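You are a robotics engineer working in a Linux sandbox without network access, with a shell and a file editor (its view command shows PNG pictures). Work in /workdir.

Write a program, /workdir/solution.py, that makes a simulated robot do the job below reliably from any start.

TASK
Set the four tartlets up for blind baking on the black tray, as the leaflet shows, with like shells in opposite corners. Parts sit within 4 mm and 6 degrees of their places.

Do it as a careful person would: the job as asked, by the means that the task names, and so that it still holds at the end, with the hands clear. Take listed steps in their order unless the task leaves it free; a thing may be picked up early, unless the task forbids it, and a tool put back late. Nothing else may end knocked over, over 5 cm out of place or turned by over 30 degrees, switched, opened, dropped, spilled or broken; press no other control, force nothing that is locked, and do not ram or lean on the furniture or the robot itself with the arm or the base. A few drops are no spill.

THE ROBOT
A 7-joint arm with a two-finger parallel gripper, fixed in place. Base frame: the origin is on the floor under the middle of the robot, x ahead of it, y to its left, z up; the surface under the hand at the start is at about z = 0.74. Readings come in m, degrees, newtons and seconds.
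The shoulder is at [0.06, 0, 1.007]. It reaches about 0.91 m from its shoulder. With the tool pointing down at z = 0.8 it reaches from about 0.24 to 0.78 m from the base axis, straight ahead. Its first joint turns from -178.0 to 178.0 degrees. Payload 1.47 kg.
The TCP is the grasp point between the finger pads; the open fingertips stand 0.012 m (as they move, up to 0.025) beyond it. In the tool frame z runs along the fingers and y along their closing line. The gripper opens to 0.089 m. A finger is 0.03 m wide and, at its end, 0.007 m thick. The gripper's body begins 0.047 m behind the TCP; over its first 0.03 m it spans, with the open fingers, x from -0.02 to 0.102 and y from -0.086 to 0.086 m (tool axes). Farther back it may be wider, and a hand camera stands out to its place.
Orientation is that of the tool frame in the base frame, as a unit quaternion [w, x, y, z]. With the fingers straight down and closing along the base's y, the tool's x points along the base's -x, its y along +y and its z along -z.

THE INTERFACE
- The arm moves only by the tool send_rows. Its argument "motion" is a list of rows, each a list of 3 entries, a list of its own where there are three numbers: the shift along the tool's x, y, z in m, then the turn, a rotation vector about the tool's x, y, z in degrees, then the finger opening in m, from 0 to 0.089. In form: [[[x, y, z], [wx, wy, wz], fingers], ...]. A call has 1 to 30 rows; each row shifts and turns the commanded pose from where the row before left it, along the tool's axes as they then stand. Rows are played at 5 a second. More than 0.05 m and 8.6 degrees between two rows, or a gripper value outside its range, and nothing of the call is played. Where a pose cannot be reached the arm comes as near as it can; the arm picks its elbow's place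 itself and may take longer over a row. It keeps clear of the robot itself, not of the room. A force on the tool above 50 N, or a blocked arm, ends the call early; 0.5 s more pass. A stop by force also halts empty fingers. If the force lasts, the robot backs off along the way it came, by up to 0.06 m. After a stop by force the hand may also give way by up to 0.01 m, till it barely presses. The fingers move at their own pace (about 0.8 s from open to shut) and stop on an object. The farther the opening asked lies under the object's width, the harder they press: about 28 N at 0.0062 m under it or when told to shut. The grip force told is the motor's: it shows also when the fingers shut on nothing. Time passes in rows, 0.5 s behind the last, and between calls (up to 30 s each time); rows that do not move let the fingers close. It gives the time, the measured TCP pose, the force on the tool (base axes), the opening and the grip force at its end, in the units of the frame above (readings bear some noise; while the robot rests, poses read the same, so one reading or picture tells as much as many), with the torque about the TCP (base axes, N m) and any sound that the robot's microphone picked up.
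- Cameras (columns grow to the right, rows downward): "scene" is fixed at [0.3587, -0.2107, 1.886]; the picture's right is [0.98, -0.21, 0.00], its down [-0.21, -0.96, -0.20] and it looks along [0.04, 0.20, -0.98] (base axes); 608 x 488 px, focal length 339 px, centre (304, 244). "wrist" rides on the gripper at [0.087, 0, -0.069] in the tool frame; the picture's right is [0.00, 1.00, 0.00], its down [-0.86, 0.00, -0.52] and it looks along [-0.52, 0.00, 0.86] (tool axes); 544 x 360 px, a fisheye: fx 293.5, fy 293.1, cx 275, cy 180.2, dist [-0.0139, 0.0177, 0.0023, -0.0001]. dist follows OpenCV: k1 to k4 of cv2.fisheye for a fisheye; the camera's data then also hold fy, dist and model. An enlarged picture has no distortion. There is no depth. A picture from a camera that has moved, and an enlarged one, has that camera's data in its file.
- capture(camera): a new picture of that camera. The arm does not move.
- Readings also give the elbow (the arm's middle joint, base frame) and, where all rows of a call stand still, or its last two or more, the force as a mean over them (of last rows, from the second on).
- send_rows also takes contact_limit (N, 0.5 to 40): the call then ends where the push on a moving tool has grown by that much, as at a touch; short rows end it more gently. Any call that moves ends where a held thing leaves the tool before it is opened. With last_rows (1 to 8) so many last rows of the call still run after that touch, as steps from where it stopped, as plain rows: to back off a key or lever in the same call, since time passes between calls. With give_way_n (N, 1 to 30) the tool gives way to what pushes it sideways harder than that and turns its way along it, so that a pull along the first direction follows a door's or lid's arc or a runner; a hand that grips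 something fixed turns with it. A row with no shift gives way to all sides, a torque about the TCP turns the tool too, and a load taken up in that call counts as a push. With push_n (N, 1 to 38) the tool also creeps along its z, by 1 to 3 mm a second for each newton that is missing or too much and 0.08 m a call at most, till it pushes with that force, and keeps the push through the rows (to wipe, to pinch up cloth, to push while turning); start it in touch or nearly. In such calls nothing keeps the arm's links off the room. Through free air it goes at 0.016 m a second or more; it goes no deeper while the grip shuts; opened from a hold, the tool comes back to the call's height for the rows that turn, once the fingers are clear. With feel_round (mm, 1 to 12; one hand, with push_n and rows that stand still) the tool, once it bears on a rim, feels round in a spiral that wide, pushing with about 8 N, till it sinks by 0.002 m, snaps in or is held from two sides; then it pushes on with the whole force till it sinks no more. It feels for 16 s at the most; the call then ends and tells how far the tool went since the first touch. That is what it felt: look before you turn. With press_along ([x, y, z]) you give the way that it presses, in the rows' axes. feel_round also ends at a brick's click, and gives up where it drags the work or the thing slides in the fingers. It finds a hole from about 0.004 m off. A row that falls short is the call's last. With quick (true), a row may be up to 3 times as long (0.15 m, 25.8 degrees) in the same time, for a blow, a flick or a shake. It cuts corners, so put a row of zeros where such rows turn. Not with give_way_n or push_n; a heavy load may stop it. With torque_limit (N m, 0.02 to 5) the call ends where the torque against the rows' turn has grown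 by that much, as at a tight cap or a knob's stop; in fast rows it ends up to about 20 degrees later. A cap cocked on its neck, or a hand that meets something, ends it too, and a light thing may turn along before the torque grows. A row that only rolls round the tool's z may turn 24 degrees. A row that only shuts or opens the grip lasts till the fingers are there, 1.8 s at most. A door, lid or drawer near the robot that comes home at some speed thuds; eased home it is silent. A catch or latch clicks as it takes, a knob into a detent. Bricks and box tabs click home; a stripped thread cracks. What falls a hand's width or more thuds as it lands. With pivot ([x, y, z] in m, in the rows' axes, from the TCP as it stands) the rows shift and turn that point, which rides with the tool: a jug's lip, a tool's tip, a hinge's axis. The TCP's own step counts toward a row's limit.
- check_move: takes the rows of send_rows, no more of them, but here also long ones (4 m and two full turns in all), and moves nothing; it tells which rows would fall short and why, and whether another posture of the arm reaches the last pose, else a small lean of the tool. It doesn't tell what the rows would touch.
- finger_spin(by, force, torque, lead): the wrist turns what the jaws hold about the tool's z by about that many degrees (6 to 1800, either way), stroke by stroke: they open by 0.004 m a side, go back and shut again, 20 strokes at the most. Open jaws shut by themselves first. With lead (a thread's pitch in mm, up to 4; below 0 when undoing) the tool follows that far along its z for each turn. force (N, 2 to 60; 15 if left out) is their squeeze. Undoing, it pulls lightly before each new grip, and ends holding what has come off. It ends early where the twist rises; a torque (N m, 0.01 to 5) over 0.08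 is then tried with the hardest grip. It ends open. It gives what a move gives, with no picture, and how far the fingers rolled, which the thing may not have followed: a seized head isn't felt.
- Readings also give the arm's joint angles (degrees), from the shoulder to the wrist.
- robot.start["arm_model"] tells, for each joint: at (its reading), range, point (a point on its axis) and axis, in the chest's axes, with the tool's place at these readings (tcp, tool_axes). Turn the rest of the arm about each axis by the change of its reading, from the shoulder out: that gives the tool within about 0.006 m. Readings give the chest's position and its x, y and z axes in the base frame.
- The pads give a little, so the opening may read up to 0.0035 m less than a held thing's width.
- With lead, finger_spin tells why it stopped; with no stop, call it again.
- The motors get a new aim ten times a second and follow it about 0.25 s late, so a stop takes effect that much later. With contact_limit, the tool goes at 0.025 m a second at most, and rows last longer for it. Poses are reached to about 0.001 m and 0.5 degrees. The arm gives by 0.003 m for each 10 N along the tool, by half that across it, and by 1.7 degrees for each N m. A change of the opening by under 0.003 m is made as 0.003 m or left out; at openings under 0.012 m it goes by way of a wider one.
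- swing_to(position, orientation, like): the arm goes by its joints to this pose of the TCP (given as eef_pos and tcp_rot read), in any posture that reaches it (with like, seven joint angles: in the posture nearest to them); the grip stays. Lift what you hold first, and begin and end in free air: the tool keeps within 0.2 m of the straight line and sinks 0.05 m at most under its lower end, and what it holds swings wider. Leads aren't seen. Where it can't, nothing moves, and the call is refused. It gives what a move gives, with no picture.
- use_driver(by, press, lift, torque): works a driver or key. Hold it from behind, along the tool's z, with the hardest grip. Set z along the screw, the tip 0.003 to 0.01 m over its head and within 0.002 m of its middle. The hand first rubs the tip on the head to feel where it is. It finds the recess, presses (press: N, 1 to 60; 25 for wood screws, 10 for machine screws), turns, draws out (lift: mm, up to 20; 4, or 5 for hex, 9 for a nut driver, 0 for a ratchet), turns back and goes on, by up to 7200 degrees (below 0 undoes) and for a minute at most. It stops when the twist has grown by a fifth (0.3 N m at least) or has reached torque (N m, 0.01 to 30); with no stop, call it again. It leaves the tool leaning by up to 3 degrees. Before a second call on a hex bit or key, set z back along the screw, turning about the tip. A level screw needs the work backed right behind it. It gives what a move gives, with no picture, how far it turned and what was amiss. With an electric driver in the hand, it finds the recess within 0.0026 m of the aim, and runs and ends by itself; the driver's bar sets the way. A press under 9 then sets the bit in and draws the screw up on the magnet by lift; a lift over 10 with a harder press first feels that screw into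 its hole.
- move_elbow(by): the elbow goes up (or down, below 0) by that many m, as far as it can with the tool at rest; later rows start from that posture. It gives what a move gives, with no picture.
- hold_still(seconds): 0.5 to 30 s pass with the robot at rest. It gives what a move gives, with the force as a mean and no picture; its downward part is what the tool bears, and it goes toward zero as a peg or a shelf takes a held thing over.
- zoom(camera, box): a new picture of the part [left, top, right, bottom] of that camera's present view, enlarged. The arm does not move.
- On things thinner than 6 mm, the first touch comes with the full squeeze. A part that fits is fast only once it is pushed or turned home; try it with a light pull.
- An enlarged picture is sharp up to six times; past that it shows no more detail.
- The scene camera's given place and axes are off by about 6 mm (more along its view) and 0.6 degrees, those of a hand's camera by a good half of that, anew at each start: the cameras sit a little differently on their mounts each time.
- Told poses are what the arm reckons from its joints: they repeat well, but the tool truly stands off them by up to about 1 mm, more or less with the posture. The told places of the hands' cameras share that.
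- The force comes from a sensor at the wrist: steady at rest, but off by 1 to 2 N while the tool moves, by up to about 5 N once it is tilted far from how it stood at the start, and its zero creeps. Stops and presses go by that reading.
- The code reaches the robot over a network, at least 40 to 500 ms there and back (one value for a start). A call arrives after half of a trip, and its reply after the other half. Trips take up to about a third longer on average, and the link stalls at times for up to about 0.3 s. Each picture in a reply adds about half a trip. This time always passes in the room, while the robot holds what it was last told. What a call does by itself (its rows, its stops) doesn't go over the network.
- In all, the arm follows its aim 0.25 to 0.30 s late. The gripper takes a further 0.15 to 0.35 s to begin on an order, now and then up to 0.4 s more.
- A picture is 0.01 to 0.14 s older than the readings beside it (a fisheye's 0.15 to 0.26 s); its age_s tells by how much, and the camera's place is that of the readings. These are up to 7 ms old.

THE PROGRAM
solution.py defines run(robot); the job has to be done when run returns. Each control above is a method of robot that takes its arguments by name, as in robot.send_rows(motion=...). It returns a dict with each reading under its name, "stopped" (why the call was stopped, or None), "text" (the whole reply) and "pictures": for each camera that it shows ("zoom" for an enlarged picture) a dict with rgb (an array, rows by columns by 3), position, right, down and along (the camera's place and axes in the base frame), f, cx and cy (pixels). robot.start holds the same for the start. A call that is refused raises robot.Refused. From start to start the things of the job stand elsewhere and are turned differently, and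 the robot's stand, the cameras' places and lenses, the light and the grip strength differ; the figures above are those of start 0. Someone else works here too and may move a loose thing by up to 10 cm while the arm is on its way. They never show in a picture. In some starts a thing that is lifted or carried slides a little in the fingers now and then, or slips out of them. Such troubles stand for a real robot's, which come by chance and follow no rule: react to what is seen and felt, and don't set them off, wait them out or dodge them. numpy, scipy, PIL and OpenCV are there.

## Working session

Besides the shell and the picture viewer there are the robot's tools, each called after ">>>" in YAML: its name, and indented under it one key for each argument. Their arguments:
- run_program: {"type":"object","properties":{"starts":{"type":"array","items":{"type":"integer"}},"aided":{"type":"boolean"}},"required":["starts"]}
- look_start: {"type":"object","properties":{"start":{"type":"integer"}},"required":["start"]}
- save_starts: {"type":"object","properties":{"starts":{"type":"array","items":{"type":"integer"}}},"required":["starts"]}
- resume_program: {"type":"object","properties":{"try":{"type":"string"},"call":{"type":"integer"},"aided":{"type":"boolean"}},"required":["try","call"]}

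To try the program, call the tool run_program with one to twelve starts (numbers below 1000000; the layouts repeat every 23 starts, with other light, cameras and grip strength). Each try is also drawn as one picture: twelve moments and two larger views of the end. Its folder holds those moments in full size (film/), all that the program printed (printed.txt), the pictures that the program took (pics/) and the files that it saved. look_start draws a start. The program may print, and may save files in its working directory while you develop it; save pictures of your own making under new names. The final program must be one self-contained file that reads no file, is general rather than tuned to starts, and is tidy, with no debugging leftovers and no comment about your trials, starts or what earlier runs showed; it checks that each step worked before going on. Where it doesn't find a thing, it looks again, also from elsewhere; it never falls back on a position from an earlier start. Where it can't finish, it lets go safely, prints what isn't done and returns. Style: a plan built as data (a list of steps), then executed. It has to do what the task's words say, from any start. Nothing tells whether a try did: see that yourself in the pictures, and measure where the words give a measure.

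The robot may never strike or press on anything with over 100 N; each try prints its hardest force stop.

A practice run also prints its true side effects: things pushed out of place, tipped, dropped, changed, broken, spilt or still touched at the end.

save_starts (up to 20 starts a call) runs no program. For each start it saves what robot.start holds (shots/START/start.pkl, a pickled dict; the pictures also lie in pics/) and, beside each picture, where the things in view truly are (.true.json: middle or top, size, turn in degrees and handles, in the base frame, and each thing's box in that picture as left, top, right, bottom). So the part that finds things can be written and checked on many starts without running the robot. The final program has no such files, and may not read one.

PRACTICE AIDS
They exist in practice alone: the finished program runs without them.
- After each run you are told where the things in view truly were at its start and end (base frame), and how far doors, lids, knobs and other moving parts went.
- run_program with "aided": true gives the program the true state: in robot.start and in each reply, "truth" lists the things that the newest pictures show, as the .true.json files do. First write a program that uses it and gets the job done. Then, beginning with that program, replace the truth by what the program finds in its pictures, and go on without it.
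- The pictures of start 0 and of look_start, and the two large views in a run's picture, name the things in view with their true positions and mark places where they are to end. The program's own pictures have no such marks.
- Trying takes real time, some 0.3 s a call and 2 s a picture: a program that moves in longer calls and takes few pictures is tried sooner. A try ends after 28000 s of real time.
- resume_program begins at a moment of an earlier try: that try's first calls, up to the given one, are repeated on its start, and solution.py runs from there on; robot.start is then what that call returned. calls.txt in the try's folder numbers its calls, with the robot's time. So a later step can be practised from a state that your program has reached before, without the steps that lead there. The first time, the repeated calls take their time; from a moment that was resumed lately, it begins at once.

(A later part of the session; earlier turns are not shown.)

```bash
cd /workdir && ls && cat build.sh && wc -l src/*.py && cat dev.py
```

```text
build.sh
c1.py
c2.py
core.py
dev.py
ds.py
exp1.py
exp2.py
exp3.py
exp4.py
far.py
fe.py
layouts.pkl
lib0.py
m1.py
m2.py
m3.py
meas.py
mont.py
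pics
runs
shots
show.py
slides.py
solution.py
src
start0
t1.py
t10.py
t11.py
t12.py
t13.py
t14.py
t2.py
t3.py
t4.py
t5.py
t6.py
t7.py
t8.py
t9.py
tab.py
tab2.py
tmp
tr.py
trayfit.py
trayfit2.py
#!/bin/bash
# ./build.sh [wrapper ...] : with wrappers keeps the note() lines; without, the final program
cd /workdir; cat src/[a-e]_*.py > /tmp/full.py
(cat /tmp/full.py; echo; echo "def note(*a): pass") > core.py
if [ -n "$1" ]; then cat /tmp/full.py "$@" > solution.py; else grep -vE '^\s*note\(' /tmp/full.py > solution.py; fi
  186 src/a_model.py
  299 src/b_sight.py
  180 src/c_hand.py
  186 src/d_scene.py
  395 src/e_job.py
 1246 total


# ---- development wrapper (not part of the final program)
import pickle as _pickle, sys as _sys
class _Logged:
    def __init__(s, robot): s._r = robot; s.start = robot.start; s.Refused = robot.Refused; s.n = 0; s.out = open('trace.txt', 'w'); s.truth = None; s.last = robot.start
    def __getattr__(s, name):
        f = getattr(s._r, name)
        def call(**kw):
            r = f(**kw); s.n += 1
            if 'truth' in r: s.truth = r['truth']
            if 'eef_pos' in r:
                s.last = r
                o = ''
                if s.truth and r['gripper_force'] > 2:
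                    things = s.truth['things'] if isinstance(s.truth, dict) else s.truth
                    x = min(things, key=lambda x: np.linalg.norm(np.subtract(x['centre'], r['eef_pos'])))
                    w, *v = r['tcp_rot']; rel = Rotation.from_quat([*v, w]).inv().apply(np.subtract(x['centre'], r['eef_pos']))
                    if np.linalg.norm(rel) < .06: o = f"IN {x['name'][:9]} {np.round(rel * 1000).astype(int)} tilt{x['tilt']}"
                s.out.write(f"{s.n} {_sys._getframe(3).f_code.co_name} {name} {len(kw.get('motion', []))} {o} t{r['time_s']} p{r['eef_pos']} F{r['ft_force']} T{r['wrist_torque']} o{r['opening']} g{r['gripper_force']} q{[int(q) for q in r['joint angles']]} {r['stopped'] or ''} {[l for l in r['text'].splitlines() if 'sound' in l or 'hear' in l] or ''}\n")
            else: s.out.write(f"{s.n} {name}\n")
            s.out.flush()
            return r
        return call
_LOG = []; _ROBOT = None
def note(*a):
    _ROBOT.out.write('   # ' + ' '.join(np.array2string(np.round(x, 4), suppress_small=True, max_line_width=300) if isinstance(x, np.ndarray) else str(np.round(x, 4)) if isinstance(x, (np.ndarray, float)) else str(x) for x in a) + '\n'); _ROBOT.out.flush()
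_view_init = View.__init__
def _init(self, picture, lens, tool=None, opening=None):
    _view_init(self, picture, lens, tool, opening); self.number = len(_LOG)
    p = dict(picture); p['rgb'] = cv2.imencode('.png', p['rgb'])[1]
    _LOG.append(dict(picture=p, wood=lens.wood, mount=lens.mount.copy(), tool=tool and (tool.at, tool.axes), opening=opening, call=_ROBOT.n, truth=_ROBOT.truth, fits=[]))
    note('view', self.number)
View.__init__ = _init
_refine = refine
def refine(view, thing, freedoms):
    t, q = _refine(view, thing, freedoms)
    if _QUIET: return t, q
    _LOG[view.number]['fits'].append(([k for k, v in globals().items() if v is t.kind][0], t.at, t.axes, len(freedoms), q, _sys._getframe(2).f_code.co_name))
    note('fit', view.number, t.kind.name, len(freedoms), t.at, 'yaw %.1f tilt %.1f q %.2f' % (t.yaw, t.tilt, q))
    return t, q
_QUIET = []; _fit_free = fit_free
def fit_free(view, thing, span, heights):
    _QUIET.append(1)
    try: t, q = _fit_free(view, thing, span, heights)
    finally: _QUIET.pop()
    _LOG[view.number]['fits'].append(([k for k, v in globals().items() if v is t.kind][0], t.at, t.axes, 6, q, 'free'))
    note('free', view.number, t.kind.name, t.at, 'yaw %.1f tilt %.1f q %.2f' % (t.yaw, t.tilt, q))
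    return t, q
class _P(_pickle.Pickler):
    def persistent_id(s, o): return next((k for k, v in globals().items() if v is o), None) if isinstance(o, Kind) else None
class _U(_pickle.Unpickler):
    def persistent_load(s, k): return globals()[k]
import io as _io
_STATES = {}; _carry = Job.carry_out
def _carry_out(self, step):
    pack = lambda t: t and (t.kind, t.at, t.axes); sc = self.scene; b = _io.BytesIO()
    _P(b).dump(dict(wood=self.hand.lens.wood, mount=self.hand.lens.mount, fixed=[pack(t) for t in (sc.tray, sc.rail, sc.leaflet)], loose=[pack(t) for t in sc.loose], placed=[(s.kind, s.corner, pack(t)) for s, t in sc.placed.items()]))
    _STATES[_ROBOT.n] = b.getvalue(); note('state at call', _ROBOT.n)
    return _carry(self, step)
Job.carry_out = _carry_out
def _resume(robot, blob):
    shot = robot.capture(camera='wrist'); robot.start = dict(robot.hold_still(seconds=0.5), pictures=shot['pictures'])
    job = Job(robot); d = _U(_io.BytesIO(blob)).load(); job.hand.asked = round(job.hand.opening, 3)
    job.hand.lens = Lens.__new__(Lens); job.hand.lens.wood, job.hand.lens.mount = d['wood'], d['mount']
    sc = job.scene = Scene.__new__(Scene); sc.tray, sc.rail, sc.leaflet = (Thing(*t) for t in d['fixed']); sc.failed_grasps = []
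    sc.loose = [Thing(*t) for t in d['loose']]; sc.placed = {Step(k, c): Thing(*t) for k, c, t in d['placed']}
    return job
_run = run
def run(robot):
    global _ROBOT
    _ROBOT = _Logged(robot)
    try: _run(_ROBOT)
    except Exception:
        import traceback; print(traceback.format_exc()[-600:]); _ROBOT.capture(camera='scene')
    finally: _pickle.dump(_LOG, open('views.pkl', 'wb')); _pickle.dump(_STATES, open('states.pkl', 'wb'))
```

```bash
cd /workdir && cat src/a_model.py src/c_hand.py
```

```text
"""Sets four tartlets up for blind baking on the black tray.

The frame goes into the tray; then each of its corners gets a fluted tin, a loose bottom, a shell
and a pie weight. Everything is found with the wrist camera: roughly by its colour on a map of the
table, then exactly by fitting its outline to a close picture. Lengths are in m, angles in degrees.
"""
from dataclasses import dataclass, field, replace
from itertools import product

import cv2
import numpy as np
from scipy.ndimage import uniform_filter1d
from scipy.optimize import least_squares
from scipy.spatial.transform import Rotation

# ------------------------------------------------------------------------------------ the things

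TABLE = 0.74
UP = np.array([0.0, 0.0, 1.0])
TRAY_SIZE, TRAY_HEIGHT, TRAY_FLOOR = (0.206, 0.176), 0.018, 0.004
FRAME_SIZE, FRAME_PLATE = (0.197, 0.167), 0.009
HOLE_OFFSET, HOLE_RADIUS = np.array([0.052, 0.041]), 0.0281
CORNERS = ((1, 1), (-1, 1), (-1, -1), (1, -1))
RAIL_SIZE, RAIL_HEIGHT = (0.30, 0.022), 0.014
LEAFLET_WIDTH, LEAFLET_DEPTH, LEAFLET_HEIGHT = 0.42, 0.15, 0.26
FLUTES = 20


class Trouble(Exception):
    """A step did not go as meant; the text says what was seen or felt."""


def ring(radius, height, centre=(0.0, 0.0), count=120):
    """Points of a level circle, with their outward normals."""
    angles = np.linspace(0, 2 * np.pi, count, endpoint=False)
    normals = np.c_[np.cos(angles), np.sin(angles), np.zeros(count)]
    return normals * radius + [*centre, height], normals


def rectangle(size, height, count=40, corner=0.008):
    """Points of a level rectangle without its corners, with their outward normals."""
    points, normals = [], []
    for axis, sign in product((0, 1), (1, -1)):
        side = np.full((count, 3), height, float)
        side[:, axis] = sign * size[axis] / 2
        side[:, 1 - axis] = np.linspace(-1, 1, count) * (size[1 - axis] / 2 - corner)
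        points.append(side)
        normals.append(np.tile(sign * np.eye(3)[axis], (count, 1)))
    return np.vstack(points), np.vstack(normals)


def joined(loops):
    return tuple(np.vstack(part) for part in zip(*loops))


def edge(contrast, *loops):
    """An edge to look for. One loop shows all round; several, from the foot up, span a wall of which the
    silhouette shows. The contrast tells how warmth, redness and brightness rise against the normals."""
    return np.array([points for points, _ in loops]), loops[0][1], np.float32(contrast)


def inward(loop):
    return loop[0], -loop[1]


@dataclass(frozen=True, eq=False)
class Kind:
    """Shape, look and handling of one kind of thing; heights count from its foot."""
    name: str
    colour: str
    radius: float
    height: float
    edges: tuple = ()
    grip_width: float = 0.0
    grip_height: float = 0.0
    bite: float = 0.0           # how far the fingertips reach below the grip height
    squeeze: float = 0.0        # how far under the grip width the fingers are told to close
    seat: float = 0.0           # height of its foot over the table when it is in its place
    brim: float = 0.0           # height over the table of what the fingers would land on there
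    fluted: bool = False


def shell(name, colour, contrast):
    edges = (edge(contrast, ring(0.021, 0.0), ring(0.0252, 0.0178)), edge((0, 0, 3), inward(ring(0.0227, 0.018))))
    return Kind(name, colour, 0.026, 0.018, edges, grip_width=0.052, grip_height=0.018, bite=0.0055,
                squeeze=0.0038, seat=TRAY_FLOOR + 0.0036, brim=TRAY_FLOOR + 0.018, fluted=True)


TRAY = Kind("tray", "black", 0.136, TRAY_HEIGHT, (edge((-0.5, 0, -1), rectangle((0.2048, 0.1748), 0.0175)),))
FRAME = Kind("frame", "grey", 0.129, 0.040,
             (edge((-0.6, 0, 1), joined([rectangle(FRAME_SIZE, FRAME_PLATE)] + [
                 inward(ring(HOLE_RADIUS, FRAME_PLATE, HOLE_OFFSET * corner, 60)) for corner in CORNERS])),),
             grip_width=0.022, grip_height=0.036, bite=0.018, squeeze=0.008, seat=TRAY_FLOOR, brim=TRAY_HEIGHT)
HOLE = Kind("hole", "black", HOLE_RADIUS, 0.0, (edge((0, 0, -1), ring(HOLE_RADIUS, 0.0)),))
TIN = Kind("tin", "gold", 0.029, 0.018,
           (edge((0.5, 0, 1), ring(0.0282, 0.0178)), edge((0, 0, 1.5), inward(ring(0.0269, 0.018)))),
           grip_width=0.058, grip_height=0.018, bite=0.007, squeeze=0.006, seat=TRAY_FLOOR,
           brim=TRAY_FLOOR + FRAME_PLATE, fluted=True)
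BOTTOM = Kind("loose bottom", "grey", 0.022, 0.0016, (edge((-0.6, 0, 1), ring(0.022, 0.0016)),),
              grip_width=0.044, grip_height=0.001, bite=0.004, squeeze=0.006, seat=TRAY_FLOOR + 0.002,
              brim=TRAY_FLOOR + 0.017)
PLAIN = shell("plain shell", "cream", (0, -2.5, 1.2))
COCOA = shell("cocoa shell", "brown", (0, 1.5, -0.1))
WEIGHT = Kind("pie weight", "blue", 0.0205, 0.034,
              (edge((-0.5, 0, 0), ring(0.0204, 0.0095), ring(0.0204, 0.011)),
               edge((-0.5, 0, 0), *(ring(r, h, count=50) for r, h in ((0.0087, 0.028), (0.0087, 0.0315), (0.007, 0.034))))),
              grip_width=0.0175, grip_height=0.030, bite=0.010, squeeze=0.006, seat=TRAY_FLOOR + 0.0066,
              brim=TRAY_FLOOR + 0.020)
RAIL = Kind("rail", "rail", 0.15, RAIL_HEIGHT)
LEAFLET = Kind("leaflet", "white", 0.21, LEAFLET_HEIGHT)
ROUND_KINDS = (TIN, BOTTOM, PLAIN, COCOA, WEIGHT)


def turn(degrees, axis=UP):
    return Rotation.from_rotvec(np.radians(degrees) * np.asarray(axis, float)).as_matrix()


def wrap(degrees, period=360.0):
    return (degrees + period / 2) % period - period / 2


def bearing(vector):
    return float(np.degrees(np.arctan2(vector[1], vector[0])))


@dataclass(eq=False)
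class Thing:
    """A thing at a pose: the middle of its foot and its axes, as columns."""
    kind: Kind
    at: np.ndarray
    axes: np.ndarray = field(default_factory=lambda: np.eye(3))

    @property
    def yaw(self):
        return bearing(self.axes[:, 0])

    @property
    def tilt(self):
        return float(np.degrees(np.arccos(np.clip(self.axes[2, 2], -1, 1))))

    def point(self, local):
        return self.at + np.asarray(local) @ self.axes.T

    def local(self, point):
        return (np.asarray(point) - self.at) @ self.axes

    def relative(self, other):
        """The other thing's pose in this one's axes."""
        return Thing(other.kind, self.local(other.at), self.axes.T @ other.axes)

    def absolute(self, other):
        """The pose of a thing that is given in this one's axes."""
        return Thing(other.kind, self.point(other.at), self.axes @ other.axes)

    @property
    def grip(self):
        return self.point(UP * self.kind.grip_height)

    def lifted_to(self, height):
        """The thing with its foot at a height over the table."""
        return replace(self, at=np.array([*self.at[:2], TABLE + height]))

    def moved(self, change):
        """The thing shifted by change[:3] and turned by change[3:] (radians) about where it is gripped."""
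        spin = Rotation.from_rotvec(change[3:]).as_matrix()
        return Thing(self.kind, self.grip + change[:3] + spin @ (self.at - self.grip), spin @ self.axes)

    def outline(self, eye):
        """The edge points that show from the eye, in the thing's own axes, their normals and contrasts."""
        parts = []
        for loops, normals, contrast in self.kind.edges:
            walls = np.cross(np.cross(UP, normals), np.diff(loops, axis=0))
            averted = np.sum(walls * (self.local(eye) - loops[1:]), axis=2) < 0
            points = loops[averted.sum(axis=0), np.arange(len(normals))]
            parts.append((points, normals, np.tile(contrast, (len(points), 1))))
        return joined(parts)


def apart(one, other):
    """Level distance between two points."""
    return float(np.hypot(one[0] - other[0], one[1] - other[1]))


def fingertip(opening):
    """How far the fingertips stand beyond the TCP: they swing on 55 mm links."""
    return np.sqrt(0.055 ** 2 - (opening / 2 - 0.009) ** 2) - 0.030


# ------------------------------------------------------------------------------------- the hand

SHOULDER = np.array([0.06, 0.0, 1.007])
ARM_LENGTH, WRIST_LENGTH, WRIST_OFFSET = 0.6488, 0.247, 0.076
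WIDE = 0.088


@dataclass(frozen=True)
class Pose:
    """A pose of the TCP with a level closing line. The camera's side faces yaw; the fingers lean that way."""
    at: np.ndarray
    yaw: float
    lean: float = 0.0

    @property
    def axes(self):
        return turn(self.yaw) @ np.diag([1.0, -1.0, -1.0]) @ turn(self.lean, (0, 1, 0))

    @property
    def twist(self):
        """The yaw as the last joint sees it."""
        return wrap(self.yaw - bearing(self.at - SHOULDER))

    def shifted(self, shift):
        return replace(self, at=self.at + shift)

    def backed(self, distance):
        return self.shifted(-distance * self.axes[:, 2])

    def towards(self, goal, share):
        """The pose so far along the arc round the shoulder that leads to the goal."""
        arc = wrap(bearing(goal.at - SHOULDER) - bearing(self.at - SHOULDER))
        way = (1 - share) * (self.at - SHOULDER) + share * turn(-arc) @ (goal.at - SHOULDER)
        return Pose(SHOULDER + turn(share * arc) @ way, self.yaw + share * (arc + goal.twist - self.twist),
                    self.lean + share * (goal.lean - self.lean))

    def spare_reach(self):
        fingers = self.axes[:, 2]
        wrist = self.at - WRIST_LENGTH * fingers - SHOULDER
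        along = wrist @ fingers
        return ARM_LENGTH - np.hypot(along, np.linalg.norm(wrist - along * fingers) - WRIST_OFFSET)

    def clearance(self, points, opening):
        """The least distance from the hand to the points."""
        tip, half = fingertip(opening), opening / 2
        boxes = np.array([
            [(-0.015, half, tip - 0.02), (0.015, half + 0.008, tip)],
            [(-0.016, half, -0.047), (0.016, half + 0.02, tip - 0.02)],
            [(-0.02, 0.0, -0.047), (0.02, 0.075, -0.03)],
            [(-0.02, 0.0, -0.077), (0.102, 0.086, -0.047)],
            [(-0.04, 0.0, -0.15), (0.12, 0.086, -0.077)],
            [(-0.06, 0.0, -0.31), (0.06, 0.07, -0.15)]])
        local = (points - self.at) @ self.axes
        local[:, 1] = abs(local[:, 1])
        gaps = np.maximum(boxes[:, None, 0] - local, local - boxes[:, None, 1])
        distances = np.linalg.norm(np.maximum(gaps, 0), axis=2) + np.minimum(gaps.max(axis=2), 0)
        return float(distances.min(initial=1.0))


class Hand:
    """Moves the tool between poses and takes its pictures."""

    def __init__(self, robot):
        self.robot, self.reading, self.asked = robot, robot.start, WIDE
        wrist, tool = robot.start["pictures"]["wrist"], self.tool
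        self.camera = tool.relative(Thing(None, np.array(wrist["position"]), camera_axes(wrist)))
        self.lens = None

    @property
    def tool(self):
        w, x, y, z = self.reading["tcp_rot"]
        return Thing(None, np.array(self.reading["eef_pos"], float), Rotation.from_quat([x, y, z, w]).as_matrix())

    @property
    def pose(self):
        tool = self.tool
        yaw = bearing(tool.axes[:, 1]) + 90
        outward = turn(yaw)[:, 0]
        return Pose(tool.at, yaw, float(np.degrees(np.arctan2(tool.axes[:, 2] @ outward, -tool.axes[2, 2]))))

    @property
    def opening(self):
        return self.reading["opening"]

    @property
    def gripping(self):
        return self.reading["gripper_force"] > 2 and self.opening > self.asked + 0.0003

    def call(self, control, **arguments):
        try:
            return getattr(self.robot, control)(**arguments)
        except self.robot.Refused as refusal:
            raise Trouble(f"{control} was refused: {refusal}") from refusal

    def send(self, rows, **options):
        """Plays the rows; gives why they were stopped, if they were."""
        for first in range(0, len(rows), 30):
            self.reading = self.call("send_rows", motion=rows[first:first + 30], **options)
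            if self.reading["stopped"]:
                return self.reading["stopped"]
        return None

    def still(self, count):
        return [[[0, 0, 0], [0, 0, 0], self.asked]] * count

    def rows(self, path, pace):
        """Rows through the poses of the path, each leg eased in and out, and a few to settle."""
        tool, start = self.tool, self.pose
        at, axes, rows = tool.at, tool.axes, []
        for goal in path:
            angle = np.hypot(start.towards(goal, 1).yaw - start.yaw, goal.lean - start.lean)
            middle = start.towards(goal, 0.5).at
            length = np.linalg.norm(middle - start.at) + np.linalg.norm(middle - goal.at)
            count = int(np.ceil(1.3 * max(length / pace, angle / 7.5, 0.1)))
            speeds = np.minimum(np.minimum(np.arange(count), np.arange(count)[::-1]) + 1, max(count / 4, 1))
            for share in np.cumsum(speeds) / speeds.sum():
                pose = start.towards(goal, share)
                spin = Rotation.from_matrix(axes.T @ pose.axes).as_rotvec(degrees=True)
                rows.append([((pose.at - at) @ axes).tolist(), spin.tolist(), self.asked])
                at, axes = pose.at, pose.axes
            start = goal
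        return rows + self.still(3)

    def move(self, *path, opening=None, pace=0.04):
        """Goes through the poses, and makes up for a small miss at the last."""
        if opening is not None:
            self.asked = float(opening)
        for legs, tolerance in ((path, 0.0015), (path[-1:], 0.004)):
            stopped = self.send(self.rows(legs, pace))
            if stopped:
                raise Trouble(f"the hand was {stopped}")
            if np.linalg.norm(self.tool.at - path[-1].at) < tolerance:
                return
        raise Trouble("the hand cannot reach its pose")

    def feel(self, goal, force=4.0, pace=0.004):
        """Moves slowly until something is touched; gives whether it was."""
        return self.send(self.rows([goal], pace), contact_limit=force) is not None

    def swing(self, goal):
        """Goes to a pose high over the table by the joints, into the upright posture of the arm."""
        x, y, z, w = Rotation.from_matrix(goal.axes).as_quat().tolist()
        like = [bearing(goal.at - SHOULDER), 0, 0, 120, 0, 60 - goal.lean, -goal.twist]
        self.reading = self.call("swing_to", position=goal.at.tolist(), orientation=[w, x, y, z], like=like)
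        self.send(self.still(2))

    def fingers(self, opening):
        self.asked = float(opening)
        self.send(self.still(1))

    def capture(self):
        return self.call("capture", camera="wrist")["pictures"]["wrist"], self.tool, self.opening

    def look(self):
        picture, tool, opening = self.capture()
        return View(picture, self.lens, tool, opening)

    def look_at(self, *spheres):
        """An enlarged view that takes in the spheres, each a middle and a radius."""
        wrist, camera, corners = self.robot.start["pictures"]["wrist"], self.tool.absolute(self.camera), []
        for middle, radius in spheres:
            ray = camera.local(middle)
            across = max(np.hypot(ray[0], ray[1]), 1e-9)
            pixel = ray[:2] / across * np.arctan2(across, ray[2]) * wrist["f"] + [wrist["cx"], wrist["cy"]]
            half = max(wrist["f"] * radius / np.linalg.norm(ray), 46)
            corners += [pixel - half, pixel + half]
        size = wrist["rgb"].shape[1::-1]
        low, high = np.clip(np.min(corners, axis=0), 0, size), np.clip(np.max(corners, axis=0), 0, size)
        if min(high - low) < 40:
            return self.look()
        picture = self.call("zoom", camera="wrist", box=[int(v) for v in (*low, *high)])["pictures"]["zoom"]
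        return View(picture, self.lens, self.tool, self.opening)

    def looking_down(self, eye, yaw):
        """The pose that has the camera at a point, looking straight down."""
        along = self.camera.axes[:, 2]
        pose = Pose(eye, yaw, float(np.degrees(np.arctan2(-along[0], along[2]))))
        return pose.shifted(-pose.axes @ self.camera.at)
```

```bash
cd /workdir && cat src/d_scene.py
```

```text
# ------------------------------------------------------------------------------------- the plan

@dataclass(frozen=True)
class Step:
    """Put one thing of a kind in its place; a corner is given along the tray's long and short side."""
    kind: Kind
    corner: tuple = None

    def __str__(self):
        return f"{self.kind.name} into " + (f"corner {self.corner}" if self.corner else "the tray")


PLAN = [Step(FRAME),
        *(Step(TIN, corner) for corner in CORNERS),
        *(Step(BOTTOM, corner) for corner in CORNERS),
        *(Step(COCOA if corner[0] == corner[1] else PLAIN, corner) for corner in CORNERS),
        *(Step(WEIGHT, corner) for corner in CORNERS)]


# ---------------------------------------------------------------------------- what lies where

def obstacle_points(thing):
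    kind = thing.kind
    if kind is LEAFLET:
        rise, across = np.meshgrid(np.linspace(0, 1, 20), np.linspace(-0.5, 0.5, 28) * LEAFLET_WIDTH)
        return thing.point(np.dstack([rise * LEAFLET_DEPTH, across, rise * LEAFLET_HEIGHT]).reshape(-1, 3))
    if kind is RAIL:
        loops = [rectangle(RAIL_SIZE, RAIL_HEIGHT, 40, 0)]
    elif kind is TRAY:
        loops = [rectangle(TRAY_SIZE, TRAY_HEIGHT, 24, 0)]
    elif kind is FRAME:
        loops = [rectangle(FRAME_SIZE, FRAME_PLATE, 24, 0), ring(0.011, kind.height, count=8)]
    elif kind is WEIGHT:
        loops = [ring(kind.radius, 0.012, count=16), ring(0.009, kind.height, count=8)]
    else:
        loops = [ring(kind.radius, kind.height, count=20)]
    return thing.point(joined(loops)[0])


def grasp_pose(thing, yaw, lean):
    """The hand round a thing, no deeper than leaves the fingers' corners clear of what lies below."""
    kind = thing.kind
    room = 0.022 if kind is FRAME else min(0.015, thing.grip[2] - TABLE + 0.001)
    bite = min(kind.bite, (room - 0.015 * abs(np.sin(np.radians(lean)))) / np.cos(np.radians(lean)))
    return Pose(thing.grip, yaw, lean).backed(fingertip(kind.grip_width) - bite)


def approach_opening(kind):
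    return kind.grip_width + (0.02 if kind in (FRAME, WEIGHT) else 0.012)


def awkwardness(poses, points, opening):
    """A cost for the hand taking these poses among the points; infinite if it cannot."""
    if abs(poses[0].twist) > 135 or min(pose.spare_reach() for pose in poses) < 0.006:
        return np.inf
    gap = min(pose.clearance(points, opening) for pose in poses)
    return abs(poses[0].twist) / 30 + 1500 * max(0.009 - gap, 0)


class Scene:
    """What is known to lie where, and what that leaves open to the hand."""

    def __init__(self, views):
        fine, coarse = (Chart(views, (0.35, 0.15), 0.78, cell) for cell in (0.0025, 0.005))
        large = {kind: coarse.find(kind, 0.35) for kind in (TRAY, RAIL, LEAFLET)}
        for kind, found in large.items():
            if not found:
                raise Trouble(f"the {kind.name} is not to be seen")
        self.tray, self.rail, self.leaflet = (found[0] for found in large.values())
        self.loose, self.placed = [], {}
        self.failed_grasps = []
        self.adopt(coarse.find(FRAME))
        for kind in ROUND_KINDS:
            self.adopt(fine.find(kind, 0.6))

    @property
    def parts(self):
        return self.loose + list(self.placed.values())

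    def missing(self, kind):
        return sum(step.kind is kind for step in PLAN) - sum(thing.kind is kind for thing in self.parts)

    def adopt(self, sightings):
        """Takes sightings for missing parts, but not those of known parts or of the leaflet's pictures."""
        for thing in sightings:
            behind, aside, _ = self.leaflet.local(thing.at)
            pictured = behind > 0 and abs(aside) < (LEAFLET_WIDTH + behind) / 2
            known = any(other.kind is thing.kind and apart(other.at, thing.at) < 0.022 for other in self.parts)
            if self.missing(thing.kind) and not pictured and not known:
                self.loose.append(thing.lifted_to(self.supports(thing)[0]))

    def failures_at(self, thing):
        """The yaws of the hand with which taking a thing here has failed."""
        return [pose.yaw for pose in self.failed_grasps if apart(pose.at, thing.at) < 0.025]

    def on_tray(self, thing):
        """Whether the thing lies on the tray, or partly so."""
        reach = np.array(TRAY_SIZE) / 2 + 0.6 * thing.kind.radius
        return bool(np.all(abs(self.tray.local(thing.at)[:2]) < reach))

    def supports(self, thing):
        """The heights over the table at which the foot of a thing may lie, the highest first."""
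        if self.on_tray(thing):
            return np.linspace(0.018 if thing.kind is FRAME else 0.024, TRAY_FLOOR, 5)
        on_rail = np.all(abs(self.rail.local(thing.at)[:2]) < np.array(RAIL_SIZE) / 2 + 0.01)
        return (RAIL_HEIGHT, 0.0) if on_rail else (0.0,)

    def move_tray(self, tray):
        """The tray is now there, and what is on it has gone along."""
        self.placed = {step: tray.absolute(self.tray.relative(thing)) for step, thing in self.placed.items()}
        self.tray = tray

    def vessel(self, step):
        """What takes the step's thing: the tray, a hole in the frame, a tin or a shell."""
        if step.corner is None:
            return self.tray
        stack = [Thing(HOLE, self.placed[Step(FRAME)].point([*(HOLE_OFFSET * step.corner), FRAME_PLATE]))]
        stack += [thing for done, thing in self.placed.items() if done.corner == step.corner]
        return next(thing for thing in reversed(stack) if thing.kind is not BOTTOM)

    def place_of(self, step):
        return Thing(step.kind, self.vessel(step).at, self.tray.axes).lifted_to(step.kind.seat)

    def obstacles(self, near, but=None):
        things = self.parts + [self.tray, self.rail, self.leaflet]
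        points = np.vstack([obstacle_points(thing) for thing in things if thing is not but])
        return points[np.linalg.norm(points - near, axis=1) < 0.4]

    def best_view(self, poses):
        """The first of the poses that the hand can take well clear of things."""
        for pose in poses:
            if pose.spare_reach() > 0.006 and pose.clearance(self.obstacles(pose.at), WIDE) > 0.015:
                return pose
        raise Trouble("the hand has no room to look")

    def grasps(self, thing, lean):
        """The ways to take a thing at a lean, each with its cost."""
        points, failures, options = self.obstacles(thing.at, thing), self.failures_at(thing), []
        for yaw in bearing(thing.at - SHOULDER) + np.arange(-130, 131, 10):
            pose = grasp_pose(thing, yaw, lean)
            cost = awkwardness([pose, pose.backed(0.03), pose.shifted(UP * 0.06)], points, approach_opening(thing.kind))
            options.append((cost + 3 * sum(abs(wrap(yaw - failed)) < 45 for failed in failures), pose))
        return options

    def placing_costs(self, place, yaws, lean):
        points = self.obstacles(place.at)
        if self.on_tray(place):
            points = points[points[:, 2] > TABLE + 0.03]
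        poses = [grasp_pose(place, yaw, lean) for yaw in yaws]
        return [awkwardness([pose, pose.shifted(UP * 0.03), pose.shifted(UP * 0.07)], points,
                            place.kind.grip_width + 0.008) for pose in poses]

    def choose_grasp(self, thing, place):
        """The best grasp, and the yaw of the hand at the place; the lean stays the same on the way."""
        options = [(np.inf, None, None)]
        for lean in range(0, 54, 3):
            grasps = self.grasps(thing, lean)
            if thing.kind is FRAME:
                pairs = [(cost, pose, pose.yaw + place.yaw - thing.yaw + flip)
                         for cost, pose in grasps for flip in (0, 180)]
            else:
                pairs = [(*min(grasps, key=lambda grasp: grasp[0]), bearing(place.at - SHOULDER) + twist)
                         for twist in range(-120, 121, 15)]
            costs = self.placing_costs(place, [yaw for _, _, yaw in pairs], lean)
            options += [(cost + more + lean / 2, pose, yaw) for (cost, pose, yaw), more in zip(pairs, costs)]
            cost, pose, yaw = min(options, key=lambda option: option[0])
            if cost < (lean + 3) / 2:
                break
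        if pose is None:
            raise Trouble(f"the {thing.kind.name} is out of reach")
        note("grasp", thing.kind.name, pose.twist, pose.lean, wrap(yaw - bearing(place.at - SHOULDER)), cost)
        return pose, yaw

    def free_spot(self, thing):
        """A clear spot on the table, near the thing, where an upright hand can take it."""
        others = self.obstacles(thing.at, thing)
        headings = bearing(thing.at - SHOULDER) + np.arange(-24, 25, 1.5)
        spots = [Thing(thing.kind, SHOULDER + turn(heading) @ [reach, 0, 0]).lifted_to(0.0)
                 for heading in headings for reach in np.arange(0.54, 0.70, 0.015)]

        def merit(spot):
            room = np.hypot(*(others - spot.at)[:, :2].T).min(initial=0.07)
            return room - 0.04 * apart(spot.at, thing.at) - self.on_tray(spot)
        return max(spots, key=merit)
```

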